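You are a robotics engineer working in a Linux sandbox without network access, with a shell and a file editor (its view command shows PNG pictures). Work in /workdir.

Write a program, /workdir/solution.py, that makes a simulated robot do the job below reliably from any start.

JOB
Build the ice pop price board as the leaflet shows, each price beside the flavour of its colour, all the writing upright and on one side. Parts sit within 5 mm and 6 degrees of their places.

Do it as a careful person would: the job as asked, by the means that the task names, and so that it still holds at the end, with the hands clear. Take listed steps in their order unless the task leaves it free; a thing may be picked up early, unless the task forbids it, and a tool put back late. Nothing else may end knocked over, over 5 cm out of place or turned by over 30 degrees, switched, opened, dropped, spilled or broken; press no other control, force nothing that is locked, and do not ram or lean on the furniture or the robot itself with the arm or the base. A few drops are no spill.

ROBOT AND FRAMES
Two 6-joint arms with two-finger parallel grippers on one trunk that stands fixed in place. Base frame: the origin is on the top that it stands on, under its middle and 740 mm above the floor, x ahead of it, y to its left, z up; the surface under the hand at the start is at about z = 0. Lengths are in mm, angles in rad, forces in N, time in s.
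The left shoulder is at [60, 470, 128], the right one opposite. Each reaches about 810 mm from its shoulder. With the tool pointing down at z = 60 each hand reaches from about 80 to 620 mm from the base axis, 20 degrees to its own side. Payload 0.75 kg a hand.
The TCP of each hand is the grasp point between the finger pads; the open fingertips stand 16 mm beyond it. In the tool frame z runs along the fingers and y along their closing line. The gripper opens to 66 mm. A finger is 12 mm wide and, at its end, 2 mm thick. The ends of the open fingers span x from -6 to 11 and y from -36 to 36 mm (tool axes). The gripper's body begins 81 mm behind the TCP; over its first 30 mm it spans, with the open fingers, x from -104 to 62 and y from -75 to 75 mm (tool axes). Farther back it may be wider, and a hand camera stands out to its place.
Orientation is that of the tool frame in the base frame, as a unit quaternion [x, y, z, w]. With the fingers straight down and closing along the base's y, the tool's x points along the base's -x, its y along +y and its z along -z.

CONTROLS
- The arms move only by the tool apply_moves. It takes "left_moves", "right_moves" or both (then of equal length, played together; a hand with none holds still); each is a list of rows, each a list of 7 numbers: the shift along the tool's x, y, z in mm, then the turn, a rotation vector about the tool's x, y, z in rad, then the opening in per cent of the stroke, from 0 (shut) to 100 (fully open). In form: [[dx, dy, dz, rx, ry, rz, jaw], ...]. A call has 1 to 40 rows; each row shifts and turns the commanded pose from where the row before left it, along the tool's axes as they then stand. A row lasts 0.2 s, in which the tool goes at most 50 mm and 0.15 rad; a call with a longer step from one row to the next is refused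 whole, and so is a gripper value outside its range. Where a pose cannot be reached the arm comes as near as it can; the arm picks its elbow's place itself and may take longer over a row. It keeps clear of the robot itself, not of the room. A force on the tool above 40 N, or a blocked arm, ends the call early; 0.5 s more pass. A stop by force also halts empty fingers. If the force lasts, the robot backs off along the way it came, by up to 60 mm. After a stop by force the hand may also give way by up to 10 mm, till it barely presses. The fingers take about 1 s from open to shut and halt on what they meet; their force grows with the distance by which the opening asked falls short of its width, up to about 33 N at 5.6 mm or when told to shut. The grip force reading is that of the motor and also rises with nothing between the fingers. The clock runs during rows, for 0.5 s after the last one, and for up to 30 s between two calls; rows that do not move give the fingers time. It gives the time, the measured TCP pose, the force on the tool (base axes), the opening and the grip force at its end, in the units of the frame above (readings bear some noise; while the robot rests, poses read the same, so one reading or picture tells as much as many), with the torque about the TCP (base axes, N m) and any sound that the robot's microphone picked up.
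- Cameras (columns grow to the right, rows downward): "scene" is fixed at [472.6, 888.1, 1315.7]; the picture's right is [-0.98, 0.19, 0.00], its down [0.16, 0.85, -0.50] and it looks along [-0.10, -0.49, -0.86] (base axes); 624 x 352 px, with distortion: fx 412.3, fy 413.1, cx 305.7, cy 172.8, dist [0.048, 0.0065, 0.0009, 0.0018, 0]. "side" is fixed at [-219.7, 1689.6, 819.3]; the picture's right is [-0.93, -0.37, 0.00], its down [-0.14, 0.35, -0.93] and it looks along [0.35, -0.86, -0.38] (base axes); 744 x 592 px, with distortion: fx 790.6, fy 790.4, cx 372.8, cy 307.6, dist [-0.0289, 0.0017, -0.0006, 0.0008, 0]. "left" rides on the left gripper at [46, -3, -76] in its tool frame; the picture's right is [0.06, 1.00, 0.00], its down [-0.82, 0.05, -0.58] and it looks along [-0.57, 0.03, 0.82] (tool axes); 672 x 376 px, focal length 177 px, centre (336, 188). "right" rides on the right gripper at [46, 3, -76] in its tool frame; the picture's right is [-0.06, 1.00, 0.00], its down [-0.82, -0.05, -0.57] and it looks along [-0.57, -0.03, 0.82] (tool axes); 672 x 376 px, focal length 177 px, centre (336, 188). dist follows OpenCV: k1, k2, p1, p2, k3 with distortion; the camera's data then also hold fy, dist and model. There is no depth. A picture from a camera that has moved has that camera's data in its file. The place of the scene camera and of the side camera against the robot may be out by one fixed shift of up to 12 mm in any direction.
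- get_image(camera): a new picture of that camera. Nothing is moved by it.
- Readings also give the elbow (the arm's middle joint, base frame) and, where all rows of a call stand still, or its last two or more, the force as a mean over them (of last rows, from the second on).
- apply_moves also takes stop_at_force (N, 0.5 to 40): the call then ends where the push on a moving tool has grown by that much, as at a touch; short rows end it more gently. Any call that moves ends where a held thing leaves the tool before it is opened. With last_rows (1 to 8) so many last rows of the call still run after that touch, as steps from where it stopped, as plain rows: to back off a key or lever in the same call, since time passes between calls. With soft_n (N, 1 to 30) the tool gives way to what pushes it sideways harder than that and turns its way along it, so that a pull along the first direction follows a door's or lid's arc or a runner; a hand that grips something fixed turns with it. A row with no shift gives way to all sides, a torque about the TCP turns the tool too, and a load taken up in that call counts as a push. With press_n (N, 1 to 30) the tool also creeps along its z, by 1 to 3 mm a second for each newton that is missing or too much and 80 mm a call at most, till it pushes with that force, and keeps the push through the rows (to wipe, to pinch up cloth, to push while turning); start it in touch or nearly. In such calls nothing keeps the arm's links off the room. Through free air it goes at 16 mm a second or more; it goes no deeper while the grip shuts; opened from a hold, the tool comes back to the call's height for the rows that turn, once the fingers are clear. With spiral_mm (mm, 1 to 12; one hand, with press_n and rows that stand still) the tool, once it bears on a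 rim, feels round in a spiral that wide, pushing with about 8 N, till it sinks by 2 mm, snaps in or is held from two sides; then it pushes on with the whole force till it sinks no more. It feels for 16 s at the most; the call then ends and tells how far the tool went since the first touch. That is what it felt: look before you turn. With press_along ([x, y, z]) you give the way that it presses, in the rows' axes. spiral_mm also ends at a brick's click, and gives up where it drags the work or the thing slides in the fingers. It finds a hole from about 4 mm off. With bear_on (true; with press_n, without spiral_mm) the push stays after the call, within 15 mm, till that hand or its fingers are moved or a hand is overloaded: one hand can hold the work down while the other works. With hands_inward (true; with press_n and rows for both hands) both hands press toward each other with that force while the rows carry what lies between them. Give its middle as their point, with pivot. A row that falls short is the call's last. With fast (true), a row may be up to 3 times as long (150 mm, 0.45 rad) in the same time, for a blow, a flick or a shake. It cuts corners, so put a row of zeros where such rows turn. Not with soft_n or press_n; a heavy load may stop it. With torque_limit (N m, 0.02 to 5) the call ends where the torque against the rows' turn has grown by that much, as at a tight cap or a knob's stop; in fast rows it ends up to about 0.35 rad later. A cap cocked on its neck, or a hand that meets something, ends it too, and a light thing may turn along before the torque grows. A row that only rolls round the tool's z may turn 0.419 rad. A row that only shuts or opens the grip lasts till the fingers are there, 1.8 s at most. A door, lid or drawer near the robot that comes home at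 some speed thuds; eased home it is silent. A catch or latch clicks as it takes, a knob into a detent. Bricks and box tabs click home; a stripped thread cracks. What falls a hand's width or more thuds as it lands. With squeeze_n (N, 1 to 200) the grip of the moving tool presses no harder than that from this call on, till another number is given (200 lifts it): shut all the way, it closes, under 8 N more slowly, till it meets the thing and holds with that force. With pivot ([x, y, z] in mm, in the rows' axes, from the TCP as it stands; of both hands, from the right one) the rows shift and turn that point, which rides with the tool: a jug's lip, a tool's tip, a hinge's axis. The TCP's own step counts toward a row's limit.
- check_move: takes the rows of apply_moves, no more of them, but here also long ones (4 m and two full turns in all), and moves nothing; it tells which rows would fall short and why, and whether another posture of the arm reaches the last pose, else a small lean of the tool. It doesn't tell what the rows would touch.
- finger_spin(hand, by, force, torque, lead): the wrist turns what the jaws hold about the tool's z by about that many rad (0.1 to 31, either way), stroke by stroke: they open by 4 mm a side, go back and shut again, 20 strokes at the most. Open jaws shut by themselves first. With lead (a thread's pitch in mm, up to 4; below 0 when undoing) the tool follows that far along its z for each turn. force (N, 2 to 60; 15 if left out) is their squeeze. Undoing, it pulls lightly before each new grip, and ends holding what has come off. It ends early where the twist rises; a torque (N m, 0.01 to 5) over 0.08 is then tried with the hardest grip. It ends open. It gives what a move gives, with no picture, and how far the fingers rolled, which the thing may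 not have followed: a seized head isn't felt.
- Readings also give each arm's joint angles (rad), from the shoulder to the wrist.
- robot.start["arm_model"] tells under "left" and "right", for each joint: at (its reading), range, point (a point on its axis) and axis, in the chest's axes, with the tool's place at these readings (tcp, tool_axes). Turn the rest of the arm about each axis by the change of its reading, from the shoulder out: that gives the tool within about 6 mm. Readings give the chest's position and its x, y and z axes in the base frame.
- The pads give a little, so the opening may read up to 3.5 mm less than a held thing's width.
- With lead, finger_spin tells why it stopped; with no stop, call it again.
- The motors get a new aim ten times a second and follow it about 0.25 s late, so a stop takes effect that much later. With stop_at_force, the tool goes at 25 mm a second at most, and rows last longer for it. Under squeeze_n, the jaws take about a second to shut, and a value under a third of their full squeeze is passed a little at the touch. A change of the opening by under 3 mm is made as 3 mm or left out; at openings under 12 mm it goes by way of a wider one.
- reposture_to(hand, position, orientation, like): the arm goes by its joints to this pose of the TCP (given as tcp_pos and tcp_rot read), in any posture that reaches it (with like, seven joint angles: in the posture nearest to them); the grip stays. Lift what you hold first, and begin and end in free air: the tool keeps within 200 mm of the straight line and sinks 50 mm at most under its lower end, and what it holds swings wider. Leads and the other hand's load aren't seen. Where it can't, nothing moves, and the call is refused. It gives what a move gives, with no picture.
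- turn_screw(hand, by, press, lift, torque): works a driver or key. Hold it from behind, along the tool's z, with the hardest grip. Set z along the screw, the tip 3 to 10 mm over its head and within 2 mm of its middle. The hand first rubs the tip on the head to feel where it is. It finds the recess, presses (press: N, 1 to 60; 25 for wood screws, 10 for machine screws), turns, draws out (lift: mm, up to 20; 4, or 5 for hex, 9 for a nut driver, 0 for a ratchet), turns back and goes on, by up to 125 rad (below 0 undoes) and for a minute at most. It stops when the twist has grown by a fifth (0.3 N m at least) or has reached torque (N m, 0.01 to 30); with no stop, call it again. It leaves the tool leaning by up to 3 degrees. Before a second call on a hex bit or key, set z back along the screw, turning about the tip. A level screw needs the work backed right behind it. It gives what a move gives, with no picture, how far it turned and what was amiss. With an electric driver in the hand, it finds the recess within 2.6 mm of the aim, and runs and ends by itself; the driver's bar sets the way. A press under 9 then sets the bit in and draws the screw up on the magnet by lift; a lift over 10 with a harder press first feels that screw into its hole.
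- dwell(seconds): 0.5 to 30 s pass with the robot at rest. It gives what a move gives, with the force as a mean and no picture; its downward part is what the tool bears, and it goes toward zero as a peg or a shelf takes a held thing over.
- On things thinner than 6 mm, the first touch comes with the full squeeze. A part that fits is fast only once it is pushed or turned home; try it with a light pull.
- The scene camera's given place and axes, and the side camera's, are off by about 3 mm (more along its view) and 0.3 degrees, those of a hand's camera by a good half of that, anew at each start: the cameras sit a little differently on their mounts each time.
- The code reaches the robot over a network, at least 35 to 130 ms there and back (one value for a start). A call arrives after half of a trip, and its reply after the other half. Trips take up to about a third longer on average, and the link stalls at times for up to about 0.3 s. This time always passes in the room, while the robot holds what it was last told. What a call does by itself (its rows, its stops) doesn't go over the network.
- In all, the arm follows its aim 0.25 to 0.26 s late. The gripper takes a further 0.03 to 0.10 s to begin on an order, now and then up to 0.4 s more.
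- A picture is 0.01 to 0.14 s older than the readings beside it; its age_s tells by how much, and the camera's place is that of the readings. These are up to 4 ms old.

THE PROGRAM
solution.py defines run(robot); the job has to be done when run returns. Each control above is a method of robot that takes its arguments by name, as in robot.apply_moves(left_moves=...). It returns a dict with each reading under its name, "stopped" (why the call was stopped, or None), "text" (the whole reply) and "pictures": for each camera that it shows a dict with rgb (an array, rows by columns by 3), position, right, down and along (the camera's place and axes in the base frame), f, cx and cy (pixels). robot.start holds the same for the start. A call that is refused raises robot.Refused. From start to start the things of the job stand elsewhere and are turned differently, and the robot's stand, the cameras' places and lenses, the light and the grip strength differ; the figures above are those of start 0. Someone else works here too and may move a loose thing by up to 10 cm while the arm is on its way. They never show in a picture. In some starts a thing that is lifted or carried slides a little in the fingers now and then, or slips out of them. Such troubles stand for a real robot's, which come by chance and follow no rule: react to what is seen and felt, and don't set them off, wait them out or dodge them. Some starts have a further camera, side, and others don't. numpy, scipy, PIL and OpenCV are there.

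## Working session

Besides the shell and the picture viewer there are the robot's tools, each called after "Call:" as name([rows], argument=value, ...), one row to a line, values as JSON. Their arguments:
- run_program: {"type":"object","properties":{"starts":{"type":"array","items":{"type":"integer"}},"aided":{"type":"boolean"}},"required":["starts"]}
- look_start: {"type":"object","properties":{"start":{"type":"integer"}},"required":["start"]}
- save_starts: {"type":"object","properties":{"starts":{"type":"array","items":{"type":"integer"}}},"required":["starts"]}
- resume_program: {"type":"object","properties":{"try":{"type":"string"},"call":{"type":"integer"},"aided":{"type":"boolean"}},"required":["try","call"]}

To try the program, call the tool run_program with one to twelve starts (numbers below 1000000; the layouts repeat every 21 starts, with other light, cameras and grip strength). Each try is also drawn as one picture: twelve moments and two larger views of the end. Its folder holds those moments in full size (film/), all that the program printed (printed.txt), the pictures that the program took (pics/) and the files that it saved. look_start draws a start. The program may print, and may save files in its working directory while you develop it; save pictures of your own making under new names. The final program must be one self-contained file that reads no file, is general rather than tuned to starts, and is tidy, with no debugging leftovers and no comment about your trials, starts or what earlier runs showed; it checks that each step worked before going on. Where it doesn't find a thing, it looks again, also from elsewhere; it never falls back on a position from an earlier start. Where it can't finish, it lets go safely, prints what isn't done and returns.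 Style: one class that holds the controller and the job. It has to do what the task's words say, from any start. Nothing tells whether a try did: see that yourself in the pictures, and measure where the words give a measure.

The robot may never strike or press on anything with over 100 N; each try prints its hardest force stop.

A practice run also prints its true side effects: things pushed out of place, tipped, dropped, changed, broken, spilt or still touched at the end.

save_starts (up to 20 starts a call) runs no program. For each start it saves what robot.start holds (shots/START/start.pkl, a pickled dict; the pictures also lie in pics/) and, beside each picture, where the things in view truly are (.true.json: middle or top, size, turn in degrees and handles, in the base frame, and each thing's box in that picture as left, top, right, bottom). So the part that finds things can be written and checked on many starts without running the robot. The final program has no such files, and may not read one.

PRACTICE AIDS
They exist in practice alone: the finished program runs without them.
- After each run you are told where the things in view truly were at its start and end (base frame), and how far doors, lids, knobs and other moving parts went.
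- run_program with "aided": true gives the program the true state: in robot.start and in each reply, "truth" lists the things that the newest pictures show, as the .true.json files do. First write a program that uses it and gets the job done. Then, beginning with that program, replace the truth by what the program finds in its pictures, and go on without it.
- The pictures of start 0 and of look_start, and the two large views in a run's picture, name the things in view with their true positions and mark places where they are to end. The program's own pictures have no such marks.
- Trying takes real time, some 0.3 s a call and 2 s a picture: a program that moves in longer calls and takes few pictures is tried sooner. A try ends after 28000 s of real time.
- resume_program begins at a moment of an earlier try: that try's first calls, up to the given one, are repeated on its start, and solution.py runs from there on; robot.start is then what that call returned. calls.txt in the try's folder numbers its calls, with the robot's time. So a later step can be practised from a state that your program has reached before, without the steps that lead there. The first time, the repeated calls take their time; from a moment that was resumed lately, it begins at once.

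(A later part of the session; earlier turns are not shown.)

```bash
cd /workdir && sed -n 1720,2100p solution.py
```

```text
        self.settle(taker, tool(0), 2, 2, free=False)
        self.close_on(taker, thing, grasp)
        self.set_opening(giver, self.arms[giver].grasp.width + 10)
        self.rise(giver, HANDOVER_WAY, -self.tool(giver)[:3, 2])
        self.check_grip(thing, giver)

    def put_aside(self, thing):
        """Sets the held thing down on a free part of the table, in any way in which it rests."""
        poses = np.concatenate([self.free_spots(thing, rest) for rest in RESTS[thing.kind]])
        costs = self.strain(thing.holder, self.tool_for(thing, poses), 0, (0, 30, APPROACH), self.obstacles(), STROKE)
        if not np.isfinite(costs).any():
            raise RuntimeError(f"there is no room to set the {thing.name} down")
        self.set_down(thing, poses[costs.argmin()])

    def ways_out(self, thing):
        """Shifts by which the thing can slide to where it is easier to grasp, and how much easier it is there."""
        obstacles = self.obstacles([thing])
        heading, length = self.random.uniform((-np.pi, 25), (np.pi, 240), (1200, 2)).T
        shifts = np.vstack([np.zeros(3), moved(frame(turn=np.outer(heading, Z)), X) * length[:, None]])
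        room = np.array([separation(moved(frame(share * shifts) @ thing.pose, BULK[thing.kind]), obstacles[1:])
                         for share in np.linspace(0, 1, 16)])
        clear = np.nonzero(room.min(0) > min(room[0, 0], 2) - 2)[0][:120]
        options = grasps(thing.kind)
        options = options[(options.lean == 0) & ((thing.pose @ options.tool)[:, 2, 2] < -0.7)]
        free = [np.isfinite(self.strain(hand, frame(shifts[clear]) @ thing.pose @ grasp.tool, 0, (0, APPROACH),
                                        obstacles, grasp.opening))
                for grasp in options[self.random.permutation(len(options))[:24]] for hand in HANDS]
        ease = sum(free) / 48 + room[-1, clear] / 200
        better = ease > ease[0] + 0.04
        return shifts[clear][better], ease[better] - ease[0]

    def drag_clear(self, thing):
        """Presses the shut fingers on a thing that lies in a cramped place and draws it into the open. Tells whether
        there was a way to do so."""
        (shifts, gains), count, box = self.ways_out(thing), 3000, marks(thing.kind)
        if not len(shifts):
            return False
        core = np.maximum(np.ptp(box, axis=0) / 2 - 15, 0)
        spots = moved(thing.pose, box.mean(0) + self.random.uniform(-core, core, (count, 3)))
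        zenith = spots.mean(0) + 5000 * Z
        depth, _, normals = cast(moved(thing.pose, BULK[thing.kind]) - zenith, spots - zenith)
        tips, leans = zenith + depth[:, None] * (spots - zenith), self.random.normal(size=(count, 3)) * (0.45, 0.45, 0)
        tools = frame(tips, leans) @ DOWN @ frame(-16 * Z, self.random.uniform(-np.pi, np.pi, (count, 1)) * Z)
        chosen, lean = self.random.integers(len(shifts), size=count), norm(leans, axis=1)
        prices = norm(shifts[chosen], axis=1) / 60 + 4 * lean ** 2 - 20 * np.sqrt(gains[chosen])
        sound = (normals[:, 2] > 0.8) & (tips[:, 2] < 70) & (lean < 0.9)
        costs = dict.fromkeys(self.free_hands(), np.where(sound, prices, np.inf))
        for hand, share in product(costs, np.linspace(0, 1, 9)):
            stage, heights = frame(share * shifts[chosen]) @ tools, [-4] if 0 < share < 1 else [-4, 25, APPROACH]
            costs[hand] = self.strain(hand, stage, costs[hand], heights, self.obstacles([thing]))
        hand = min(costs, key=lambda hand: costs[hand].min())
        if np.isinf(costs[hand].min()):
            return False
        tool, shift = tools[costs[hand].argmin()], frame(shifts[chosen[costs[hand].argmin()]])
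        ends, self.attempt = np.array([tool, shift @ tool]), (hand, tool)
        self.set_opening(hand, 0)
        self.travel(hand, raised(tool, APPROACH), keep_off=np.concatenate(self.body(hand, self.joints(hand, ends))))
        self.observe(hand)
        self.glide(hand, raised(tool, 20))
        self.settle(hand, raised(tool, 20), 2, 3)
        self.glide(hand, raised(ends, -10), step=8, free=False)
        self.believe(thing, shift @ thing.pose, doubt_of((4, 4, 0.05), (0.001, 0.001, 0.08), table_axes(thing.pose)))
        self.rise(hand, APPROACH)
        self.locate(thing)
        return True

    def fetch(self, thing):
        """Gets the thing into a hand, held so that it can be put in its place."""
        for _ in range(7):
            if thing.kind in WRITING_FIELD and not thing.holder:
                self.orient(thing)
            cost, hand, grasp, detour = self.plan(thing)
            loose = not (thing.holder or thing.base or self.is_grooved(thing))
            if cost > 40 and self.failures and loose and self.drag_clear(thing):
                continue
            if np.isinf(cost):
                if not thing.holder:
                    break
                detour = partial(self.put_aside, thing)
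            if not thing.holder:
                self.pick(hand, thing, grasp)
            if not detour:
                return
            detour()
        raise RuntimeError(f"no grasp takes the {thing.name} to its place")

    # ------------------------------------------------------------ the board

    def seat_of(self, thing):
        """The thing's place in the frame of the foot."""
        if thing.kind == "post":
            return frame((SOCKETS[self.posts.index(thing)], 0, FOOT_TOP))
        if thing.kind == "headboard":
            return frame((0, 0, FOOT_TOP + POST_TOP))
        middle = np.mean(SOCKETS[:2] if thing.kind == "slat" else SOCKETS[1:])
        return frame((middle, 0, FOOT_TOP + ROW_HEIGHT * ROWS.index(thing.colour)))

    def levels(self, thing):
        """Heights above its place: the highest at which the thing may be let go, and that of the first touch."""
        if thing.kind in ENTRY:
            return 0, ENTRY[thing.kind]
        below = ROW_HEIGHT * ROWS.index(thing.colour)
        return max(0, POST_TOP - 34 - below), PIN_TOP - below

    def goal(self, thing, height=0):
        """The thing's pose at this height above its place, lined up with the posts that take it."""
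        pose = raised(self.foot.pose @ self.seat_of(thing), height)
        if thing.kind == "post":
            return pose
        posts = {"slat": self.posts[:2], "tile": self.posts[1:], "headboard": self.posts[::2]}[thing.kind]
        level = min(self.seat_of(thing)[2, 3] - FOOT_TOP + height, POST_TOP)
        first, last = (moved(post.pose, level * Z) for post in posts)
        along = unit((last - first) * (1, 1, 0))
        return from_axes(along, np.cross(Z, along), Z, np.r_[(first + last)[:2] / 2, pose[2, 3]])

    def way_in(self, thing, end):
        """Poses from above the thing's place to where it is well in. A slat or tile has little play, so it comes
        tilted: this end (-1 or 1) goes into its groove and presses that post aside, then the other end comes down."""
        entry = self.levels(thing)[1]
        if thing.kind in ENTRY:
            return np.array([self.goal(thing, height) for height in entry + np.array(STRAIGHT_ENTRY)])
        corner = end * SHAPES[thing.kind][0, :, 0].max()
        return np.array([self.goal(thing, entry + height) @ frame((corner + end * shift) * X, lift / 2 / corner * Y)
                         @ frame(-corner * X) for height, shift, lift in TILTED_ENTRY])

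    def lag_behind(self, thing, pose):
        """How far the thing is above this pose, at the corner of its underside where that is most."""
        underside = marks(thing.kind)[:4]
        return (moved(self.pose(thing), underside) - moved(pose, underside))[:, 2].max()

    def enter(self, thing, ends, observer):
        """Lowers the held thing until it is well in, trying with each of these ends first in turn. A post that lands on
        the rim of its socket is aimed to the other side next time."""
        hand, width, offset = thing.holder, self.arms[thing.holder].grasp.width, np.zeros(3)

        def tools(end):
            return frame(offset) @ self.tool_for(thing, self.way_in(thing, end))

        for end in np.resize(ends, 6 if thing.kind == "post" else 4):
            deepest = self.tool_for(thing, self.goal(thing)) if thing.kind in ENTRY else tools(end)[-1]
            if self.room(hand, self.joints(hand, deepest[None]), self.obstacles(), gap=width)[1, 0] < -1.5:
                raise RuntimeError(f"the {thing.name} lies askew in the fingers")
            self.glide(hand, tools(end)[1])
            self.check_grip(thing, observer)
            self.settle(hand, tools(end)[2], 1.0, 5)
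            self.glide(hand, tools(end)[3:], step=5 if thing.kind == "post" else 7, free=False)
            self.check_grip(thing, observer)
            inside = self.way_in(thing, end)[-1]
            if 7 <= self.lag_behind(thing, inside) < 11:
                # The joints' friction alone may hold the hand this high.
                self.glide(hand, raised(tools(end)[-1], -7), free=False)
                self.check_grip(thing, observer)
            if self.lag_behind(thing, inside) < 7:
                return
            if thing.kind == "post":
                miss = (moved(self.pose(thing), -TENON * Z) - self.goal(thing)[:3, 3]) * (1, 1, 0)
                offset = np.clip(offset - unit(miss) * np.clip(0.6 * norm(miss), 1.8, 3), -3.5, 3.5)
            self.rise(hand, 24 if thing.kind == "post" else 36)
        raise RuntimeError(f"the {thing.name} doesn't go in")

    def insert(self, thing):
        hand, grasp = thing.holder, self.arms[thing.holder].grasp
        release, entry = self.levels(thing)
        if self.place_strain(hand, thing, self.holds(hand, thing)).argmin():
            self.turn_frame(thing, HALF_TURN)

        def lowest(obstacles):
            """The deepest pose of the tool from which it can let the thing go."""
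            heights = np.linspace(release, 0, int(release / 4) + 1)
            poses = self.tool_for(thing, np.array([self.goal(thing, height) for height in heights]))
            q = self.joints(hand, poses)
            clear = (self.room(hand, q, obstacles, gap=grasp.width + 14).min(0) > 5) & (spare(q) > 0)
            return poses[max(0, np.cumprod(clear).sum() - 1)]

        self.attempt = hand, self.tool_for(thing, self.goal(thing))
        tools = {end: self.tool_for(thing, self.way_in(thing, end)) for end in (-1, 1)}
        costs = {end: self.strain(hand, tools[end][:4], 0, [0], self.obstacles(), grasp.width).max() for end in tools}
        ends = sorted(costs, key=lambda end: costs[end] + end * np.sign(self.seat_of(thing)[0, 3]) * -0.5)
        ends = ends[:1 + int(np.isfinite(costs[ends[1]]))]
        swept = np.array([lowest(self.obstacles())] + [tools[end][2] for end in ends])
        swept = np.concatenate(self.body(hand, self.joints(hand, swept)))
        self.travel(hand, tools[ends[0]][0], keep_off=swept)
        underside = marks(thing.kind)[:4]
        points = np.vstack([moved(self.goal(thing, height), underside) for height in (entry - 10, entry + 20)])
        self.set_opening(OTHER[hand], STROKE)
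        subjects = [thing, self.foot] + [post for post in self.posts if post.base is self.foot]
        observer = self.face_toward(points, subjects, np.outer((-1, 1), self.foot.pose[:3, 1]),
                                    max(140, 0.75 * np.ptp(underside)), swept)
        self.loosen(self.foot, doubt_of((0.5, 0.5, 0), (0, 0, 0.003)))
        self.check_grip(thing, observer)
        if self.foot.misses > 1:
            raise RuntimeError("the foot doesn't show where it was")
        if hangs_by_tips(thing) and not self.failures:
            raise RuntimeError(f"the {thing.name} has slid to the fingertips")
        self.enter(thing, ends, observer)
        if thing.kind in ENTRY:
            self.glide(hand, self.tool_for(thing, self.goal(thing, -6)), step=7, free=False)
        else:
            self.glide(hand, lowest(np.concatenate([self.obstacles(), self.other_arm(hand)])), free=False)
        thing.base, thing.seat = self.foot, self.seat_of(thing)
        self.let_go(thing, self.goal(thing), DROPPED_DOUBT)

    def is_seated(self, thing):
        if thing.pose is None or thing.holder or self.foot.pose is None:
            return False
        turns = (np.eye(4), HALF_TURN)[:1 + (thing.kind == "post" or not thing.oriented)]
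        misses = twist(inv(self.foot.pose @ self.seat_of(thing)) @ thing.pose @ np.array(turns))
        return ((norm(misses[:, :3], axis=1) < 4.5) & (norm(misses[:, 3:], axis=1) < np.radians(5.5))).any()

    def is_grooved(self, thing):
        """Whether the thing is a slat or tile that is down between its posts, at whatever height and tilt."""
        if thing.kind not in ("slat", "tile") or thing.holder or thing.pose is None or self.foot.pose is None:
            return False
        place, middle = self.foot.pose @ self.seat_of(thing), moved(thing.pose, ROW_HEIGHT / 2 * Z)
        return (abs(place[:3, 1] @ thing.pose[:3, 1]) > 0.95 and norm(middle[:2] - place[:2, 3]) < 15
                and place[2, 3] < middle[2] < FOOT_TOP + POST_TOP - 8)

    def loosen_posts(self):
        """Allows for the posts in the foot to have been pressed apart, or to have come upright again."""
        for post in self.posts:
            if post.base is self.foot and post.pose is not None:
                self.loosen(post, doubt_of(0, 0.025 * Y))

    def push_home(self, thing):
        """Presses the high end of a slat or tile that is stuck between its posts down with the shut fingers. Tells
        whether a hand could get there."""
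        place = self.goal(thing)
        stuck = inv(place) @ thing.pose
        tilt, middle = np.arctan(stuck[2, 0] / stuck[0, 0]), ROW_HEIGHT / 2 * Z
        length = SHAPES[thing.kind][0, :, 0].max()
        tips = [moved(frame(middle + share * (moved(stuck, middle) - middle), -share * tilt * Y),
                      middle + (np.sign(tilt) * (length - 7), 0, gap))
                for share, gap in ((1, 10), (1, 0), (0.5, 0), (0, 2))]
        heading, lean, roll = self.random.uniform((-0.5, -1.4, -np.pi), (0.5, 1.4, np.pi), (1500, 3)).T[..., None]
        turns = frame(turn=heading * Z) @ frame(turn=lean * X) @ DOWN @ frame(-11 * Z, roll * Z)
        tools = place @ frame(np.clip(tips, (14 - length, -3, 0), (length - 14, 3, PIN_TOP)))[:, None] @ turns
        costs = {hand: abs(abs(lean[:, 0]) - 0.9) for hand in self.free_hands()}
        for hand, stage in product(costs, tools[::-1]):
            costs[hand] = self.strain(hand, stage, costs[hand], (0, APPROACH), self.obstacles([thing]), 0,
                                      -stage[:, :3, 2])
        hand = min(costs, key=lambda hand: costs[hand].min())
        if np.isinf(costs[hand].min()):
            return False
        tools = tools[:, costs[hand].argmin()]
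        self.attempt = hand, tools[-1]
        self.set_opening(hand, 0)
        self.travel(hand, tools[0] @ frame(-APPROACH * Z),
                    keep_off=np.concatenate(self.body(hand, self.joints(hand, tools))))
        self.observe(hand)
        self.glide(hand, tools[0] @ frame(-25 * Z))
        self.settle(hand, tools[0] @ frame(-25 * Z), 2, 3)
        self.glide(hand, tools, step=5, free=False)
        thing.base, thing.seat = self.foot, self.seat_of(thing)
        self.believe(thing, self.foot.pose @ thing.seat, DROPPED_DOUBT)
        self.loosen_posts()
        self.rise(hand, APPROACH, -tools[0, :3, 2])
        self.set_opening(hand, STROKE)
        return True

    def strays(self):
        """The things on the table that have lately not shown where they were."""
        return [thing for thing in self.things
                if thing.misses and thing.pose is not None and not thing.holder and thing.base is None]

    def withdraw(self):
        """Takes both hands clear of each other and of what is on the table."""
        for hand in self.free_hands():
            if self.room(hand, self.arms[hand].q[None], self.other_arm(hand))[1, 0] < 15:
                self.set_opening(hand, max(self.arms[hand].opening, self.arms[hand].gap + 10))
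                self.rise(hand, HANDOVER_WAY, -self.tool(hand)[:3, 2])
        for hand, arm in self.arms.items():
            for _ in range(7):
                if self.room(hand, arm.q[None], np.concatenate([self.obstacles(), self.unknown()]))[1, 0] < 15:
                    self.rise(hand, 30)

    def install(self, thing):
        """Puts the thing in its place, starting over from wherever it is when a step fails."""
        self.failures = []
        for attempt in range(8):
            self.attempt = None
            try:
                if attempt:
                    self.withdraw()
                    self.loosen_posts()
                for other in self.strays():
                    if other is not thing and other.misses > (0 if attempt else 1):
                        self.locate(other)
                if not thing.holder and (thing.pose is None or thing.misses):
                    self.locate(thing)
                if not self.is_seated(thing):
                    if not (self.is_grooved(thing) and self.push_home(thing)):
                        self.fetch(thing)
                        self.insert(thing)
                    if not (self.examine(thing) and self.is_seated(thing)):
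                        thing.misses += 1
                        raise RuntimeError(f"the {thing.name} doesn't show in its place")
                thing.base, thing.seat = self.foot, self.seat_of(thing)
                return
            except (RuntimeError, self.robot.Refused) as trouble:
                print(trouble)
                self.failures.append(self.attempt)
        raise RuntimeError(f"the {thing.name} can't be put in its place")

    def direct_cost(self, thing, without=()):
        return self.plan_direct(thing, {hand: self.holds(hand, thing, without) for hand in HANDS})[0]

    def assign_posts(self):
        """Orders the posts so that each is within easy reach of a hand that serves its socket."""
        costs, posts = np.zeros((3, 3)), self.posts
        for shift in range(3):
            self.posts = posts[-shift:] + posts[:-shift]
            for socket, post in enumerate(self.posts):
                costs[(socket - shift) % 3, socket] = min(self.direct_cost(post, without=posts), 99)
        easiest = min(permutations(range(3)), key=lambda order: norm(costs[order, range(3)]))
        self.posts = [posts[index] for index in easiest]

    def prepare(self):
        """Finds all the things and the side on which each bears its writing."""
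        for hand in HANDS:
            self.synchronise(hand)
        for _ in range(3):
            if self.clutter is UNSURVEYED:
                self.survey_table()
        if self.foot.pose is None:
            raise RuntimeError("the foot is nowhere to be seen")
        self.locate(self.block)
        for thing in self.pieces + [self.headboard]:
            self.locate(thing)
            self.orient(thing)
        self.assign_posts()

    def assemble(self):
        self.prepare()
        for _ in self.posts:
            waiting = [post for post in self.posts if post.base is not self.foot]
            self.install(min(waiting, key=lambda post: 0 if post.pose is None else self.direct_cost(post)))
        for thing in self.pieces + [self.headboard]:
            self.install(thing)
        self.inspect()

    def inspect(self):
        """Measures the whole board once more from its front, and from nearby what then seems out of place."""
        parts = self.riders(self.foot)
        for thing in parts:
            self.loosen(thing, doubt_of(1, 0.01))
        for x in SOCKETS[::2]:
            self.look_at(moved(self.foot.pose, x / 2 * X + solid(70, 0, (FOOT_TOP, FOOT_TOP + POST_TOP + 40))), parts,
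                         -self.foot.pose[:3, 1], 190)
        for thing in parts:
            if not self.is_seated(thing):
                self.believe(thing, self.foot.pose @ thing.seat, doubt_of(2, 0.03))
                if not self.examine(thing):
                    self.forget(thing)

    def clear_hands(self):
        """Sets down what the hands still hold and takes them away from the board."""
        self.withdraw()
        for arm in self.arms.values():
            if arm.load:
                self.put_aside(arm.load)
        self.park_all()

    def build(self):
        for step in (self.assemble, self.clear_hands, self.clear_hands):
            try:
                step()
            except (RuntimeError, self.robot.Refused) as trouble:
                print(trouble)
        undone = [thing.name for thing in self.posts + self.pieces + [self.headboard] if not self.is_seated(thing)]
        print("Not in place: " + ", ".join(undone) if undone else "The price board is built.")


def run(robot):
    PriceBoard(robot).build()
```

Call:
run_program(starts=[20,41,91,93,94,96])

```text
start 20: the program ran to its end; ended at 1007 s after 562 calls; force stops 0; side effects: none; picture: runs/032_start20/film.png
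truly, at the start (base frame, mm): price board foot middle [294.0, -13.0, 20.0], turned -90.0 degrees; grooved post middle [422.0, 85.0, 110.0], turned -87.0 degrees; grooved post middle [425.0, 15.0, 110.0], turned -87.0 degrees; grooved post middle [428.0, -55.0, 110.0], turned -87.0 degrees; coconut slat middle [273.0, 305.0, 16.0], turned -94.0 degrees; white price tile middle [152.0, -288.0, 16.0], turned 20.0 degrees; strawberry slat middle [493.0, 410.0, 16.0], turned 83.0 degrees; pink price tile middle [142.0, -103.0, 16.0], turned -77.0 degrees; mango slat middle [319.0, 480.0, 16.0], turned 61.0 degrees; yellow price tile middle [66.0, -94.0, 16.0], turned 2.0 degrees; chocolate slat middle [465.0, 165.0, 16.0], turned -5.0 degrees; brown price tile middle [422.0, -307.0, 16.0], turned 118.0 degrees; lime slat middle [95.0, 219.0, 16.0], turned -66.0 degrees; green price tile middle [58.0, -171.0, 16.0], turned 160.0 degrees; headboard middle [522.0, -329.0, 39.0], turned 76.0 degrees; post block middle [425.0, 15.0, 19.0], turned -87.0 degrees
truly, at the end (base frame, mm): price board foot middle [294.0, -13.0, 20.0], turned -90.0 degrees; grooved post middle [293.0, 118.0, 113.0], turned -89.0 degrees; grooved post middle [295.0, -58.0, 113.0], turned -90.0 degrees; grooved post middle [296.0, -144.0, 113.0], turned -90.0 degrees; coconut slat middle [295.0, 30.0, 184.0], turned -89.0 degrees; white price tile middle [295.0, -101.0, 184.0], turned -89.0 degrees; strawberry slat middle [295.0, 30.0, 152.0], turned -89.0 degrees; pink price tile middle [296.0, -100.0, 152.0], turned -90.0 degrees; mango slat middle [294.0, 31.0, 120.0], turned -89.0 degrees; yellow price tile middle [296.0, -101.0, 120.0], turned -90.0 degrees; chocolate slat middle [294.0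, 31.0, 88.0], turned -89.0 degrees; brown price tile middle [295.0, -101.0, 88.0], turned -90.0 degrees; lime slat middle [295.0, 30.0, 56.0], turned -89.0 degrees; green price tile middle [296.0, -101.0, 56.0], turned -89.0 degrees; headboard middle [294.0, -13.0, 241.0], turned -89.0 degrees
the green tile has slipped out of the right hand
the brown slat has slipped out of the left hand
The price board is built.

start 41: the program ran to its end; ended at 907 s after 475 calls; force stops 0; side effects: none; picture: runs/032_start41/film.png
truly, at the start (base frame, mm): price board foot middle [294.0, -13.0, 20.0], turned -90.0 degrees; grooved post middle [422.0, 85.0, 110.0], turned -87.0 degrees; grooved post middle [425.0, 15.0, 110.0], turned -87.0 degrees; grooved post middle [428.0, -55.0, 110.0], turned -87.0 degrees; coconut slat middle [273.0, 305.0, 16.0], turned -94.0 degrees; white price tile middle [152.0, -288.0, 16.0], turned 20.0 degrees; strawberry slat middle [493.0, 410.0, 16.0], turned 83.0 degrees; pink price tile middle [142.0, -103.0, 16.0], turned -77.0 degrees; mango slat middle [319.0, 480.0, 16.0], turned 61.0 degrees; yellow price tile middle [66.0, -94.0, 16.0], turned 2.0 degrees; chocolate slat middle [465.0, 165.0, 16.0], turned -5.0 degrees; brown price tile middle [422.0, -307.0, 16.0], turned 118.0 degrees; lime slat middle [95.0, 219.0, 16.0], turned -66.0 degrees; green price tile middle [58.0, -171.0, 16.0], turned 160.0 degrees; headboard middle [522.0, -329.0, 39.0], turned 76.0 degrees; post block middle [425.0, 15.0, 19.0], turned -87.0 degrees
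truly, at the end (base frame, mm): price board foot middle [294.0, -13.0, 20.0], turned -89.0 degrees; grooved post middle [294.0, 118.0, 113.0], turned -89.0 degrees; grooved post middle [295.0, -58.0, 113.0], turned -89.0 degrees; grooved post middle [296.0, -144.0, 113.0], turned -90.0 degrees; coconut slat middle [294.0, 29.0, 184.0], turned -89.0 degrees; white price tile middle [296.0, -101.0, 184.0], turned -89.0 degrees; strawberry slat middle [295.0, 31.0, 152.0], turned -89.0 degrees; pink price tile middle [296.0, -102.0, 152.0], turned -89.0 degrees; mango slat middle [294.0, 29.0, 120.0], turned -89.0 degrees; yellow price tile middle [295.0, -102.0, 120.0], turned -90.0 degrees; chocolate slat middle [294.0, 29.0, 88.0], turned -89.0 degrees; brown price tile middle [296.0, -101.0, 88.0], turned -89.0 degrees; lime slat middle [294.0, 29.0, 56.0], turned -90.0 degrees; green price tile middle [296.0, -100.0, 56.0], turned -89.0 degrees; headboard middle [295.0, -13.0, 241.0], turned -90.0 degrees
the yellow tile doesn't show where it was
The price board is built.

start 91: the program ran to its end; ended at 1120 s after 587 calls; force stops 0; side effects: none; picture: runs/032_start91/film.png
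truly, at the start (base frame, mm): price board foot middle [264.0, -2.0, 20.0], turned 96.0 degrees; grooved post middle [525.0, 33.0, 110.0], turned -113.0 degrees; grooved post middle [498.0, -31.0, 110.0], turned -113.0 degrees; grooved post middle [472.0, -96.0, 110.0], turned -113.0 degrees; coconut slat middle [335.0, 393.0, 16.0], turned -90.0 degrees; white price tile middle [385.0, -122.0, 16.0], turned -94.0 degrees; strawberry slat middle [475.0, 377.0, 16.0], turned -98.0 degrees; pink price tile middle [56.0, -175.0, 16.0], turned 86.0 degrees; mango slat middle [59.0, 142.0, 16.0], turned -41.0 degrees; yellow price tile middle [381.0, -23.0, 16.0], turned 95.0 degrees; chocolate slat middle [400.0, 364.0, 16.0], turned -111.0 degrees; brown price tile middle [71.0, -67.0, 16.0], turned 75.0 degrees; lime slat middle [263.0, 367.0, 16.0], turned -101.0 degrees; green price tile middle [576.0, -203.0, 16.0], turned 82.0 degrees; headboard middle [393.0, -355.0, 39.0], turned -8.0 degrees; price board leaflet middle [676.0, 404.0, 133.0], turned -78.0 degrees
truly, at the end (base frame, mm): price board foot middle [264.0, -2.0, 20.0], turned 96.0 degrees; grooved post middle [251.0, 128.0, 113.0], turned -84.0 degrees; grooved post middle [260.0, 42.0, 113.0], turned -84.0 degrees; grooved post middle [278.0, -133.0, 113.0], turned -85.0 degrees; coconut slat middle [269.0, -44.0, 184.0], turned 96.0 degrees; white price tile middle [255.0, 86.0, 184.0], turned 96.0 degrees; strawberry slat middle [269.0, -46.0, 152.0], turned 96.0 degrees; pink price tile middle [256.0, 87.0, 152.0], turned 96.0 degrees; mango slat middle [269.0, -45.0, 120.0], turned 96.0 degrees; yellow price tile middle [256.0, 86.0, 120.0], turned 96.0 degrees; chocolate slat middle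 [269.0, -45.0, 88.0], turned 96.0 degrees; brown price tile middle [255.0, 86.0, 88.0], turned 96.0 degrees; lime slat middle [269.0, -46.0, 56.0], turned 96.0 degrees; green price tile middle [255.0, 85.0, 56.0], turned 97.0 degrees; headboard middle [264.0, -3.0, 241.0], turned 96.0 degrees
The price board is built.

start 93: the program ran to its end; ended at 946 s after 514 calls; force stops 0; side effects: none; picture: runs/032_start93/film.png
truly, at the start (base frame, mm): price board foot middle [286.0, 74.0, 20.0], turned -83.0 degrees; grooved post middle [418.0, 185.0, 110.0], turned -90.0 degrees; grooved post middle [418.0, 115.0, 110.0], turned -90.0 degrees; grooved post middle [418.0, 45.0, 110.0], turned -90.0 degrees; coconut slat middle [318.0, 387.0, 16.0], turned -90.0 degrees; white price tile middle [-1.0, -142.0, 16.0], turned -114.0 degrees; strawberry slat middle [412.0, 318.0, 16.0], turned -92.0 degrees; pink price tile middle [62.0, -288.0, 16.0], turned 58.0 degrees; mango slat middle [183.0, 349.0, 16.0], turned -111.0 degrees; yellow price tile middle [395.0, -140.0, 16.0], turned 160.0 degrees; chocolate slat middle [524.0, -2.0, 16.0], turned -125.0 degrees; brown price tile middle [116.0, -52.0, 16.0], turned 69.0 degrees; lime slat middle [277.0, 378.0, 16.0], turned -95.0 degrees; green price tile middle [150.0, -129.0, 16.0], turned -163.0 degrees; headboard middle [353.0, -286.0, 39.0], turned 19.0 degrees; price board leaflet middle [593.0, 481.0, 133.0], turned -88.0 degrees
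truly, at the end (base frame, mm): price board foot middle [286.0, 74.0, 20.0], turned -83.0 degrees; grooved post middle [269.0, 204.0, 113.0], turned 97.0 degrees; grooved post middle [292.0, 29.0, 113.0], turned -83.0 degrees; grooved post middle [302.0, -56.0, 113.0], turned -83.0 degrees; coconut slat middle [280.0, 117.0, 184.0], turned -83.0 degrees; white price tile middle [297.0, -12.0, 184.0], turned -83.0 degrees; strawberry slat middle [281.0, 117.0, 152.0], turned -83.0 degrees; pink price tile middle [297.0, -13.0, 152.0], turned -83.0 degrees; mango slat middle [281.0, 117.0, 120.0], turned -83.0 degrees; yellow price tile middle [297.0, -13.0, 120.0], turned -83.0 degrees; chocolate slat middle [280.0, 117.0, 88.0], turned -83.0 degrees; brown price tile middle [298.0, -13.0, 88.0], turned -83.0 degrees; lime slat middle [280.0, 117.0, 56.0], turned -83.0 degrees; green price tile middle [297.0, -14.0, 56.0], turned -83.0 degrees; headboard middle [286.0, 74.0, 241.0], turned -83.0 degrees; price board leaflet middle [593.0, 481.0, 133.0], turned -88.0 degrees
The price board is built.

start 94: the program ran to its end; ended at 905 s after 501 calls; force stops 0; side effects: none; picture: runs/032_start94/film.png
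truly, at the start (base frame, mm): price board foot middle [201.0, 6.0, 20.0], turned -106.0 degrees; grooved post middle [406.0, 132.0, 110.0], turned -95.0 degrees; grooved post middle [400.0, 62.0, 110.0], turned -95.0 degrees; grooved post middle [393.0, -7.0, 110.0], turned -95.0 degrees; coconut slat middle [300.0, 389.0, 16.0], turned 93.0 degrees; white price tile middle [-25.0, -164.0, 16.0], turned 118.0 degrees; strawberry slat middle [491.0, 284.0, 16.0], turned 110.0 degrees; pink price tile middle [299.0, -429.0, 16.0], turned -24.0 degrees; mango slat middle [161.0, 313.0, 16.0], turned -176.0 degrees; yellow price tile middle [341.0, -315.0, 16.0], turned 179.0 degrees; chocolate slat middle [377.0, 277.0, 16.0], turned -88.0 degrees; brown price tile middle [149.0, -285.0, 16.0], turned 12.0 degrees; lime slat middle [185.0, 245.0, 16.0], turned -162.0 degrees; green price tile middle [386.0, -139.0, 16.0], turned 179.0 degrees; headboard middle [600.0, -140.0, 39.0], turned 158.0 degrees; post block middle [400.0, 62.0, 19.0], turned -95.0 degrees
truly, at the end (base frame, mm): price board foot middle [201.0, 6.0, 20.0], turned -106.0 degrees; grooved post middle [238.0, 132.0, 113.0], turned 74.0 degrees; grooved post middle [189.0, -37.0, 113.0], turned -106.0 degrees; grooved post middle [165.0, -120.0, 113.0], turned -106.0 degrees; coconut slat middle [213.0, 48.0, 184.0], turned -106.0 degrees; white price tile middle [176.0, -78.0, 184.0], turned -106.0 degrees; strawberry slat middle [214.0, 48.0, 152.0], turned -106.0 degrees; pink price tile middle [176.0, -78.0, 152.0], turned -107.0 degrees; mango slat middle [213.0, 47.0, 120.0], turned -106.0 degrees; yellow price tile middle [177.0, -79.0, 120.0], turned -106.0 degrees; chocolate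 slat middle [214.0, 48.0, 88.0], turned -106.0 degrees; brown price tile middle [177.0, -79.0, 88.0], turned -106.0 degrees; lime slat middle [214.0, 46.0, 56.0], turned -106.0 degrees; green price tile middle [177.0, -79.0, 56.0], turned -106.0 degrees; headboard middle [201.0, 6.0, 241.0], turned -106.0 degrees
The price board is built.

start 96: the program ran to its end; ended at 1608 s after 772 calls; force stops 0; side effects: none; picture: runs/032_start96/film.png
truly, at the start (base frame, mm): price board foot middle [354.0, -144.0, 20.0], turned 90.0 degrees; grooved post middle [505.0, -8.0, 110.0], turned -91.0 degrees; grooved post middle [503.0, -78.0, 110.0], turned -91.0 degrees; grooved post middle [501.0, -148.0, 110.0], turned -91.0 degrees; coconut slat middle [346.0, 265.0, 16.0], turned -123.0 degrees; white price tile middle [300.0, -379.0, 16.0], turned -68.0 degrees; strawberry slat middle [457.0, 100.0, 16.0], turned 179.0 degrees; pink price tile middle [511.0, -296.0, 16.0], turned -12.0 degrees; mango slat middle [228.0, 135.0, 16.0], turned -67.0 degrees; yellow price tile middle [250.0, -448.0, 16.0], turned -94.0 degrees; chocolate slat middle [441.0, 51.0, 16.0], turned 178.0 degrees; brown price tile middle [199.0, -312.0, 16.0], turned 15.0 degrees; lime slat middle [106.0, 24.0, 16.0], turned -73.0 degrees; green price tile middle [528.0, -224.0, 16.0], turned -178.0 degrees; headboard middle [405.0, -490.0, 39.0], turned -94.0 degrees; price board leaflet middle [622.0, 349.0, 133.0], turned -100.0 degrees
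truly, at the end (base frame, mm): price board foot middle [354.0, -144.0, 20.0], turned 90.0 degrees; grooved post middle [354.0, -13.0, 113.0], turned -90.0 degrees; grooved post middle [355.0, -99.0, 113.0], turned -89.0 degrees; grooved post middle [355.0, -276.0, 113.0], turned -90.0 degrees; coconut slat middle [355.0, -188.0, 184.0], turned 90.0 degrees; white price tile middle [355.0, -57.0, 184.0], turned 91.0 degrees; strawberry slat middle [355.0, -189.0, 152.0], turned 90.0 degrees; pink price tile middle [354.0, -57.0, 152.0], turned 90.0 degrees; mango slat middle [355.0, -189.0, 120.0], turned 90.0 degrees; yellow price tile middle [354.0, -57.0, 120.0], turned 91.0 degrees; chocolate slat middle [355.0, -189.0, 88.0], turned 90.0 degrees; brown price tile middle [354.0, -56.0, 88.0], turned 90.0 degrees; lime slat middle [355.0, -188.0, 56.0], turned 90.0 degrees; green price tile middle [355.0, -56.0, 56.0], turned 90.0 degrees; headboard middle [355.0, -144.0, 241.0], turned 90.0 degrees; price board leaflet middle [622.0, 349.0, 133.0], turned -100.0 degrees
the post 1 has slipped out of the right hand
the post 1 has slipped out of the right hand
the post 2 doesn't show where it was
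the green tile has slipped out of the right hand
the green tile is nowhere to be seen
something keeps the left hand off the brown slat
the white slat has slipped out of the left hand
The price board is built.
```

View /workdir/runs/032_start20/film.png

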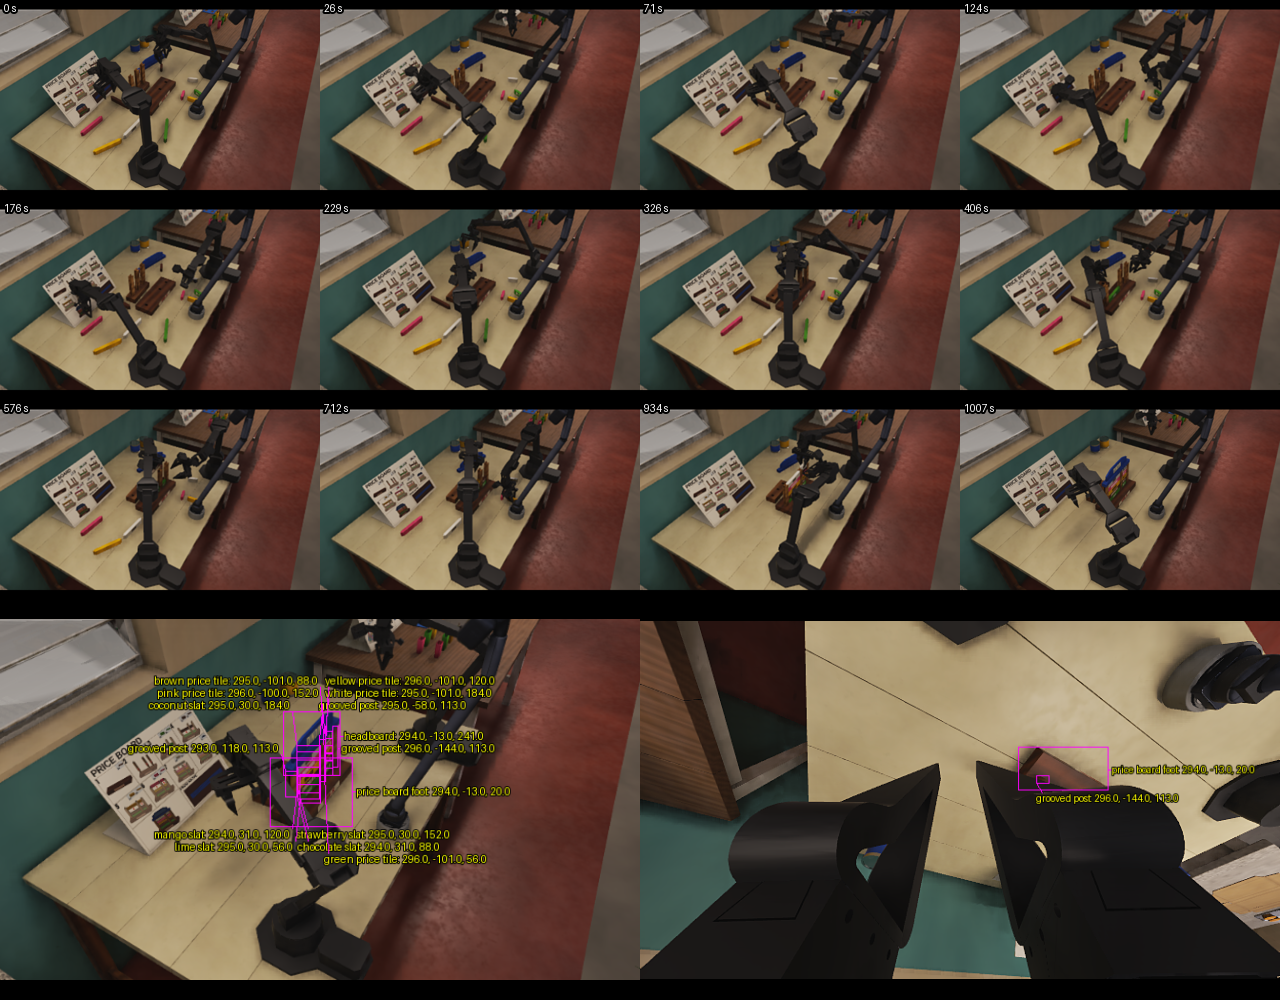

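View /workdir/runs/032_start96/film.png

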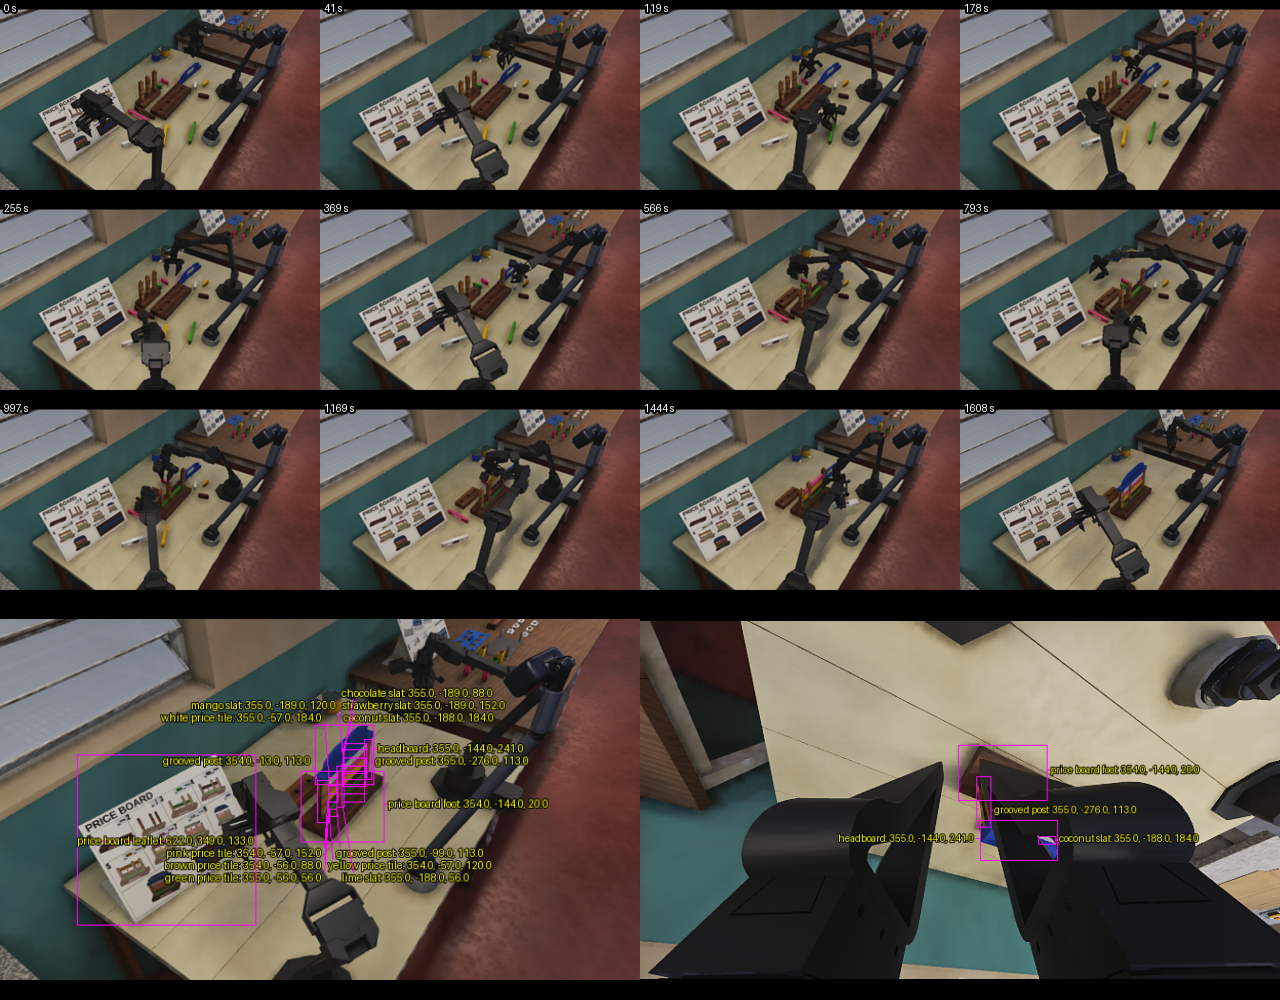

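```bash
cd /workdir && ls runs/032_start20 && ls runs/032_start20/pics | tail -8 && ls runs/032_start20/film
```

```text
calls.txt
film
film.png
pics
printed.txt
solution.py
600_right.json
600_right.png
606_left.json
606_left.png
608_left.json
608_left.png
610_left.json
610_left.png
00_0s.png
01_26s.png
02_71s.png
03_124s.png
04_176s.png
05_229s.png
06_326s.png
07_406s.png
08_576s.png
09_712s.png
10_934s.png
11_1007s.png
```

```bash
cd /workdir && cat > endpics.py <<'E'
"""Sheet of the closing front views of the runs given, unwarped roughly by the camera's data."""
import sys, glob, json, cv2, numpy as np
rows=[]
for d in sys.argv[2:]:
    fs=sorted(glob.glob(d+'/pics/*.png'), key=lambda f:int(f.split('/')[-1].split('_')[0]))[-2:]
    ims=[cv2.imread(f) for f in fs]
    im=np.hstack([i[:,86:586] for i in ims])
    cv2.putText(im,d.split('/')[-1],(5,18),0,0.6,(0,255,255),2)
    rows.append(im)
if len(rows)%2: rows.append(rows[0]*0)
cv2.imwrite(sys.argv[1],np.vstack([np.hstack(rows[i:i+2]) for i in range(0,len(rows),2)]))
E
python endpics.py ends032.png runs/032_start{20,41,91,93,94,96}
```

```text
(no output)
```

View /workdir/ends032.png

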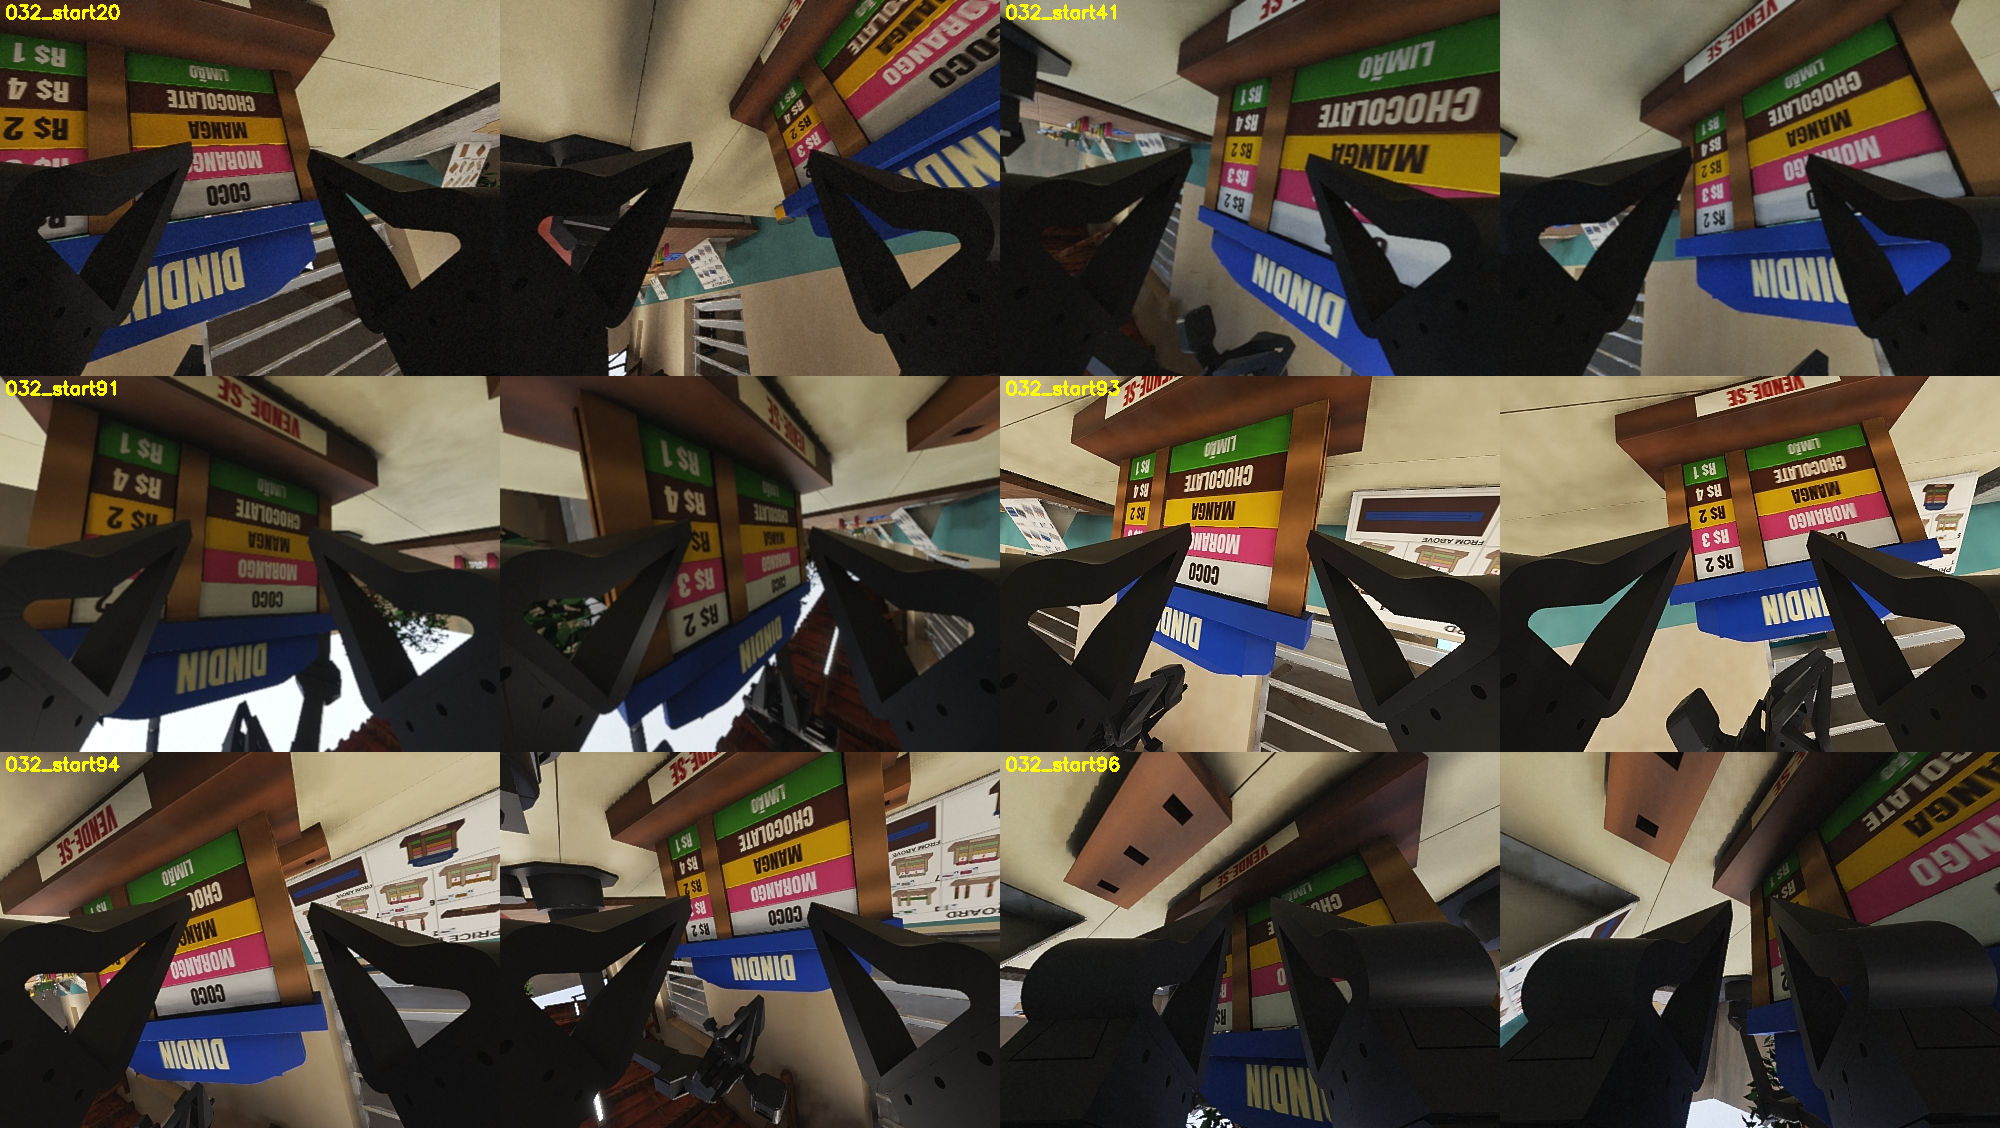

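```bash
cd /workdir && python - <<'E'
import glob, cv2, numpy as np
fs=sorted(glob.glob('runs/032_start96/pics/*.png'), key=lambda f:int(f.split('/')[-1].split('_')[0]))[-26:-2]
ims=[]
for f in fs:
    i=cv2.resize(cv2.imread(f)[::-1,::-1].copy(),(500,280),interpolation=cv2.INTER_AREA)
    i=np.clip(255*(i/255.)**0.7,0,255).astype(np.uint8)
    cv2.putText(i,f.split('/')[-1],(5,18),0,0.6,(0,255,255),2); ims.append(i)
cv2.imwrite('last96.png',np.vstack([np.hstack(ims[i:i+4]) for i in range(0,24,4)]))
E
```

```text
(no output)
```

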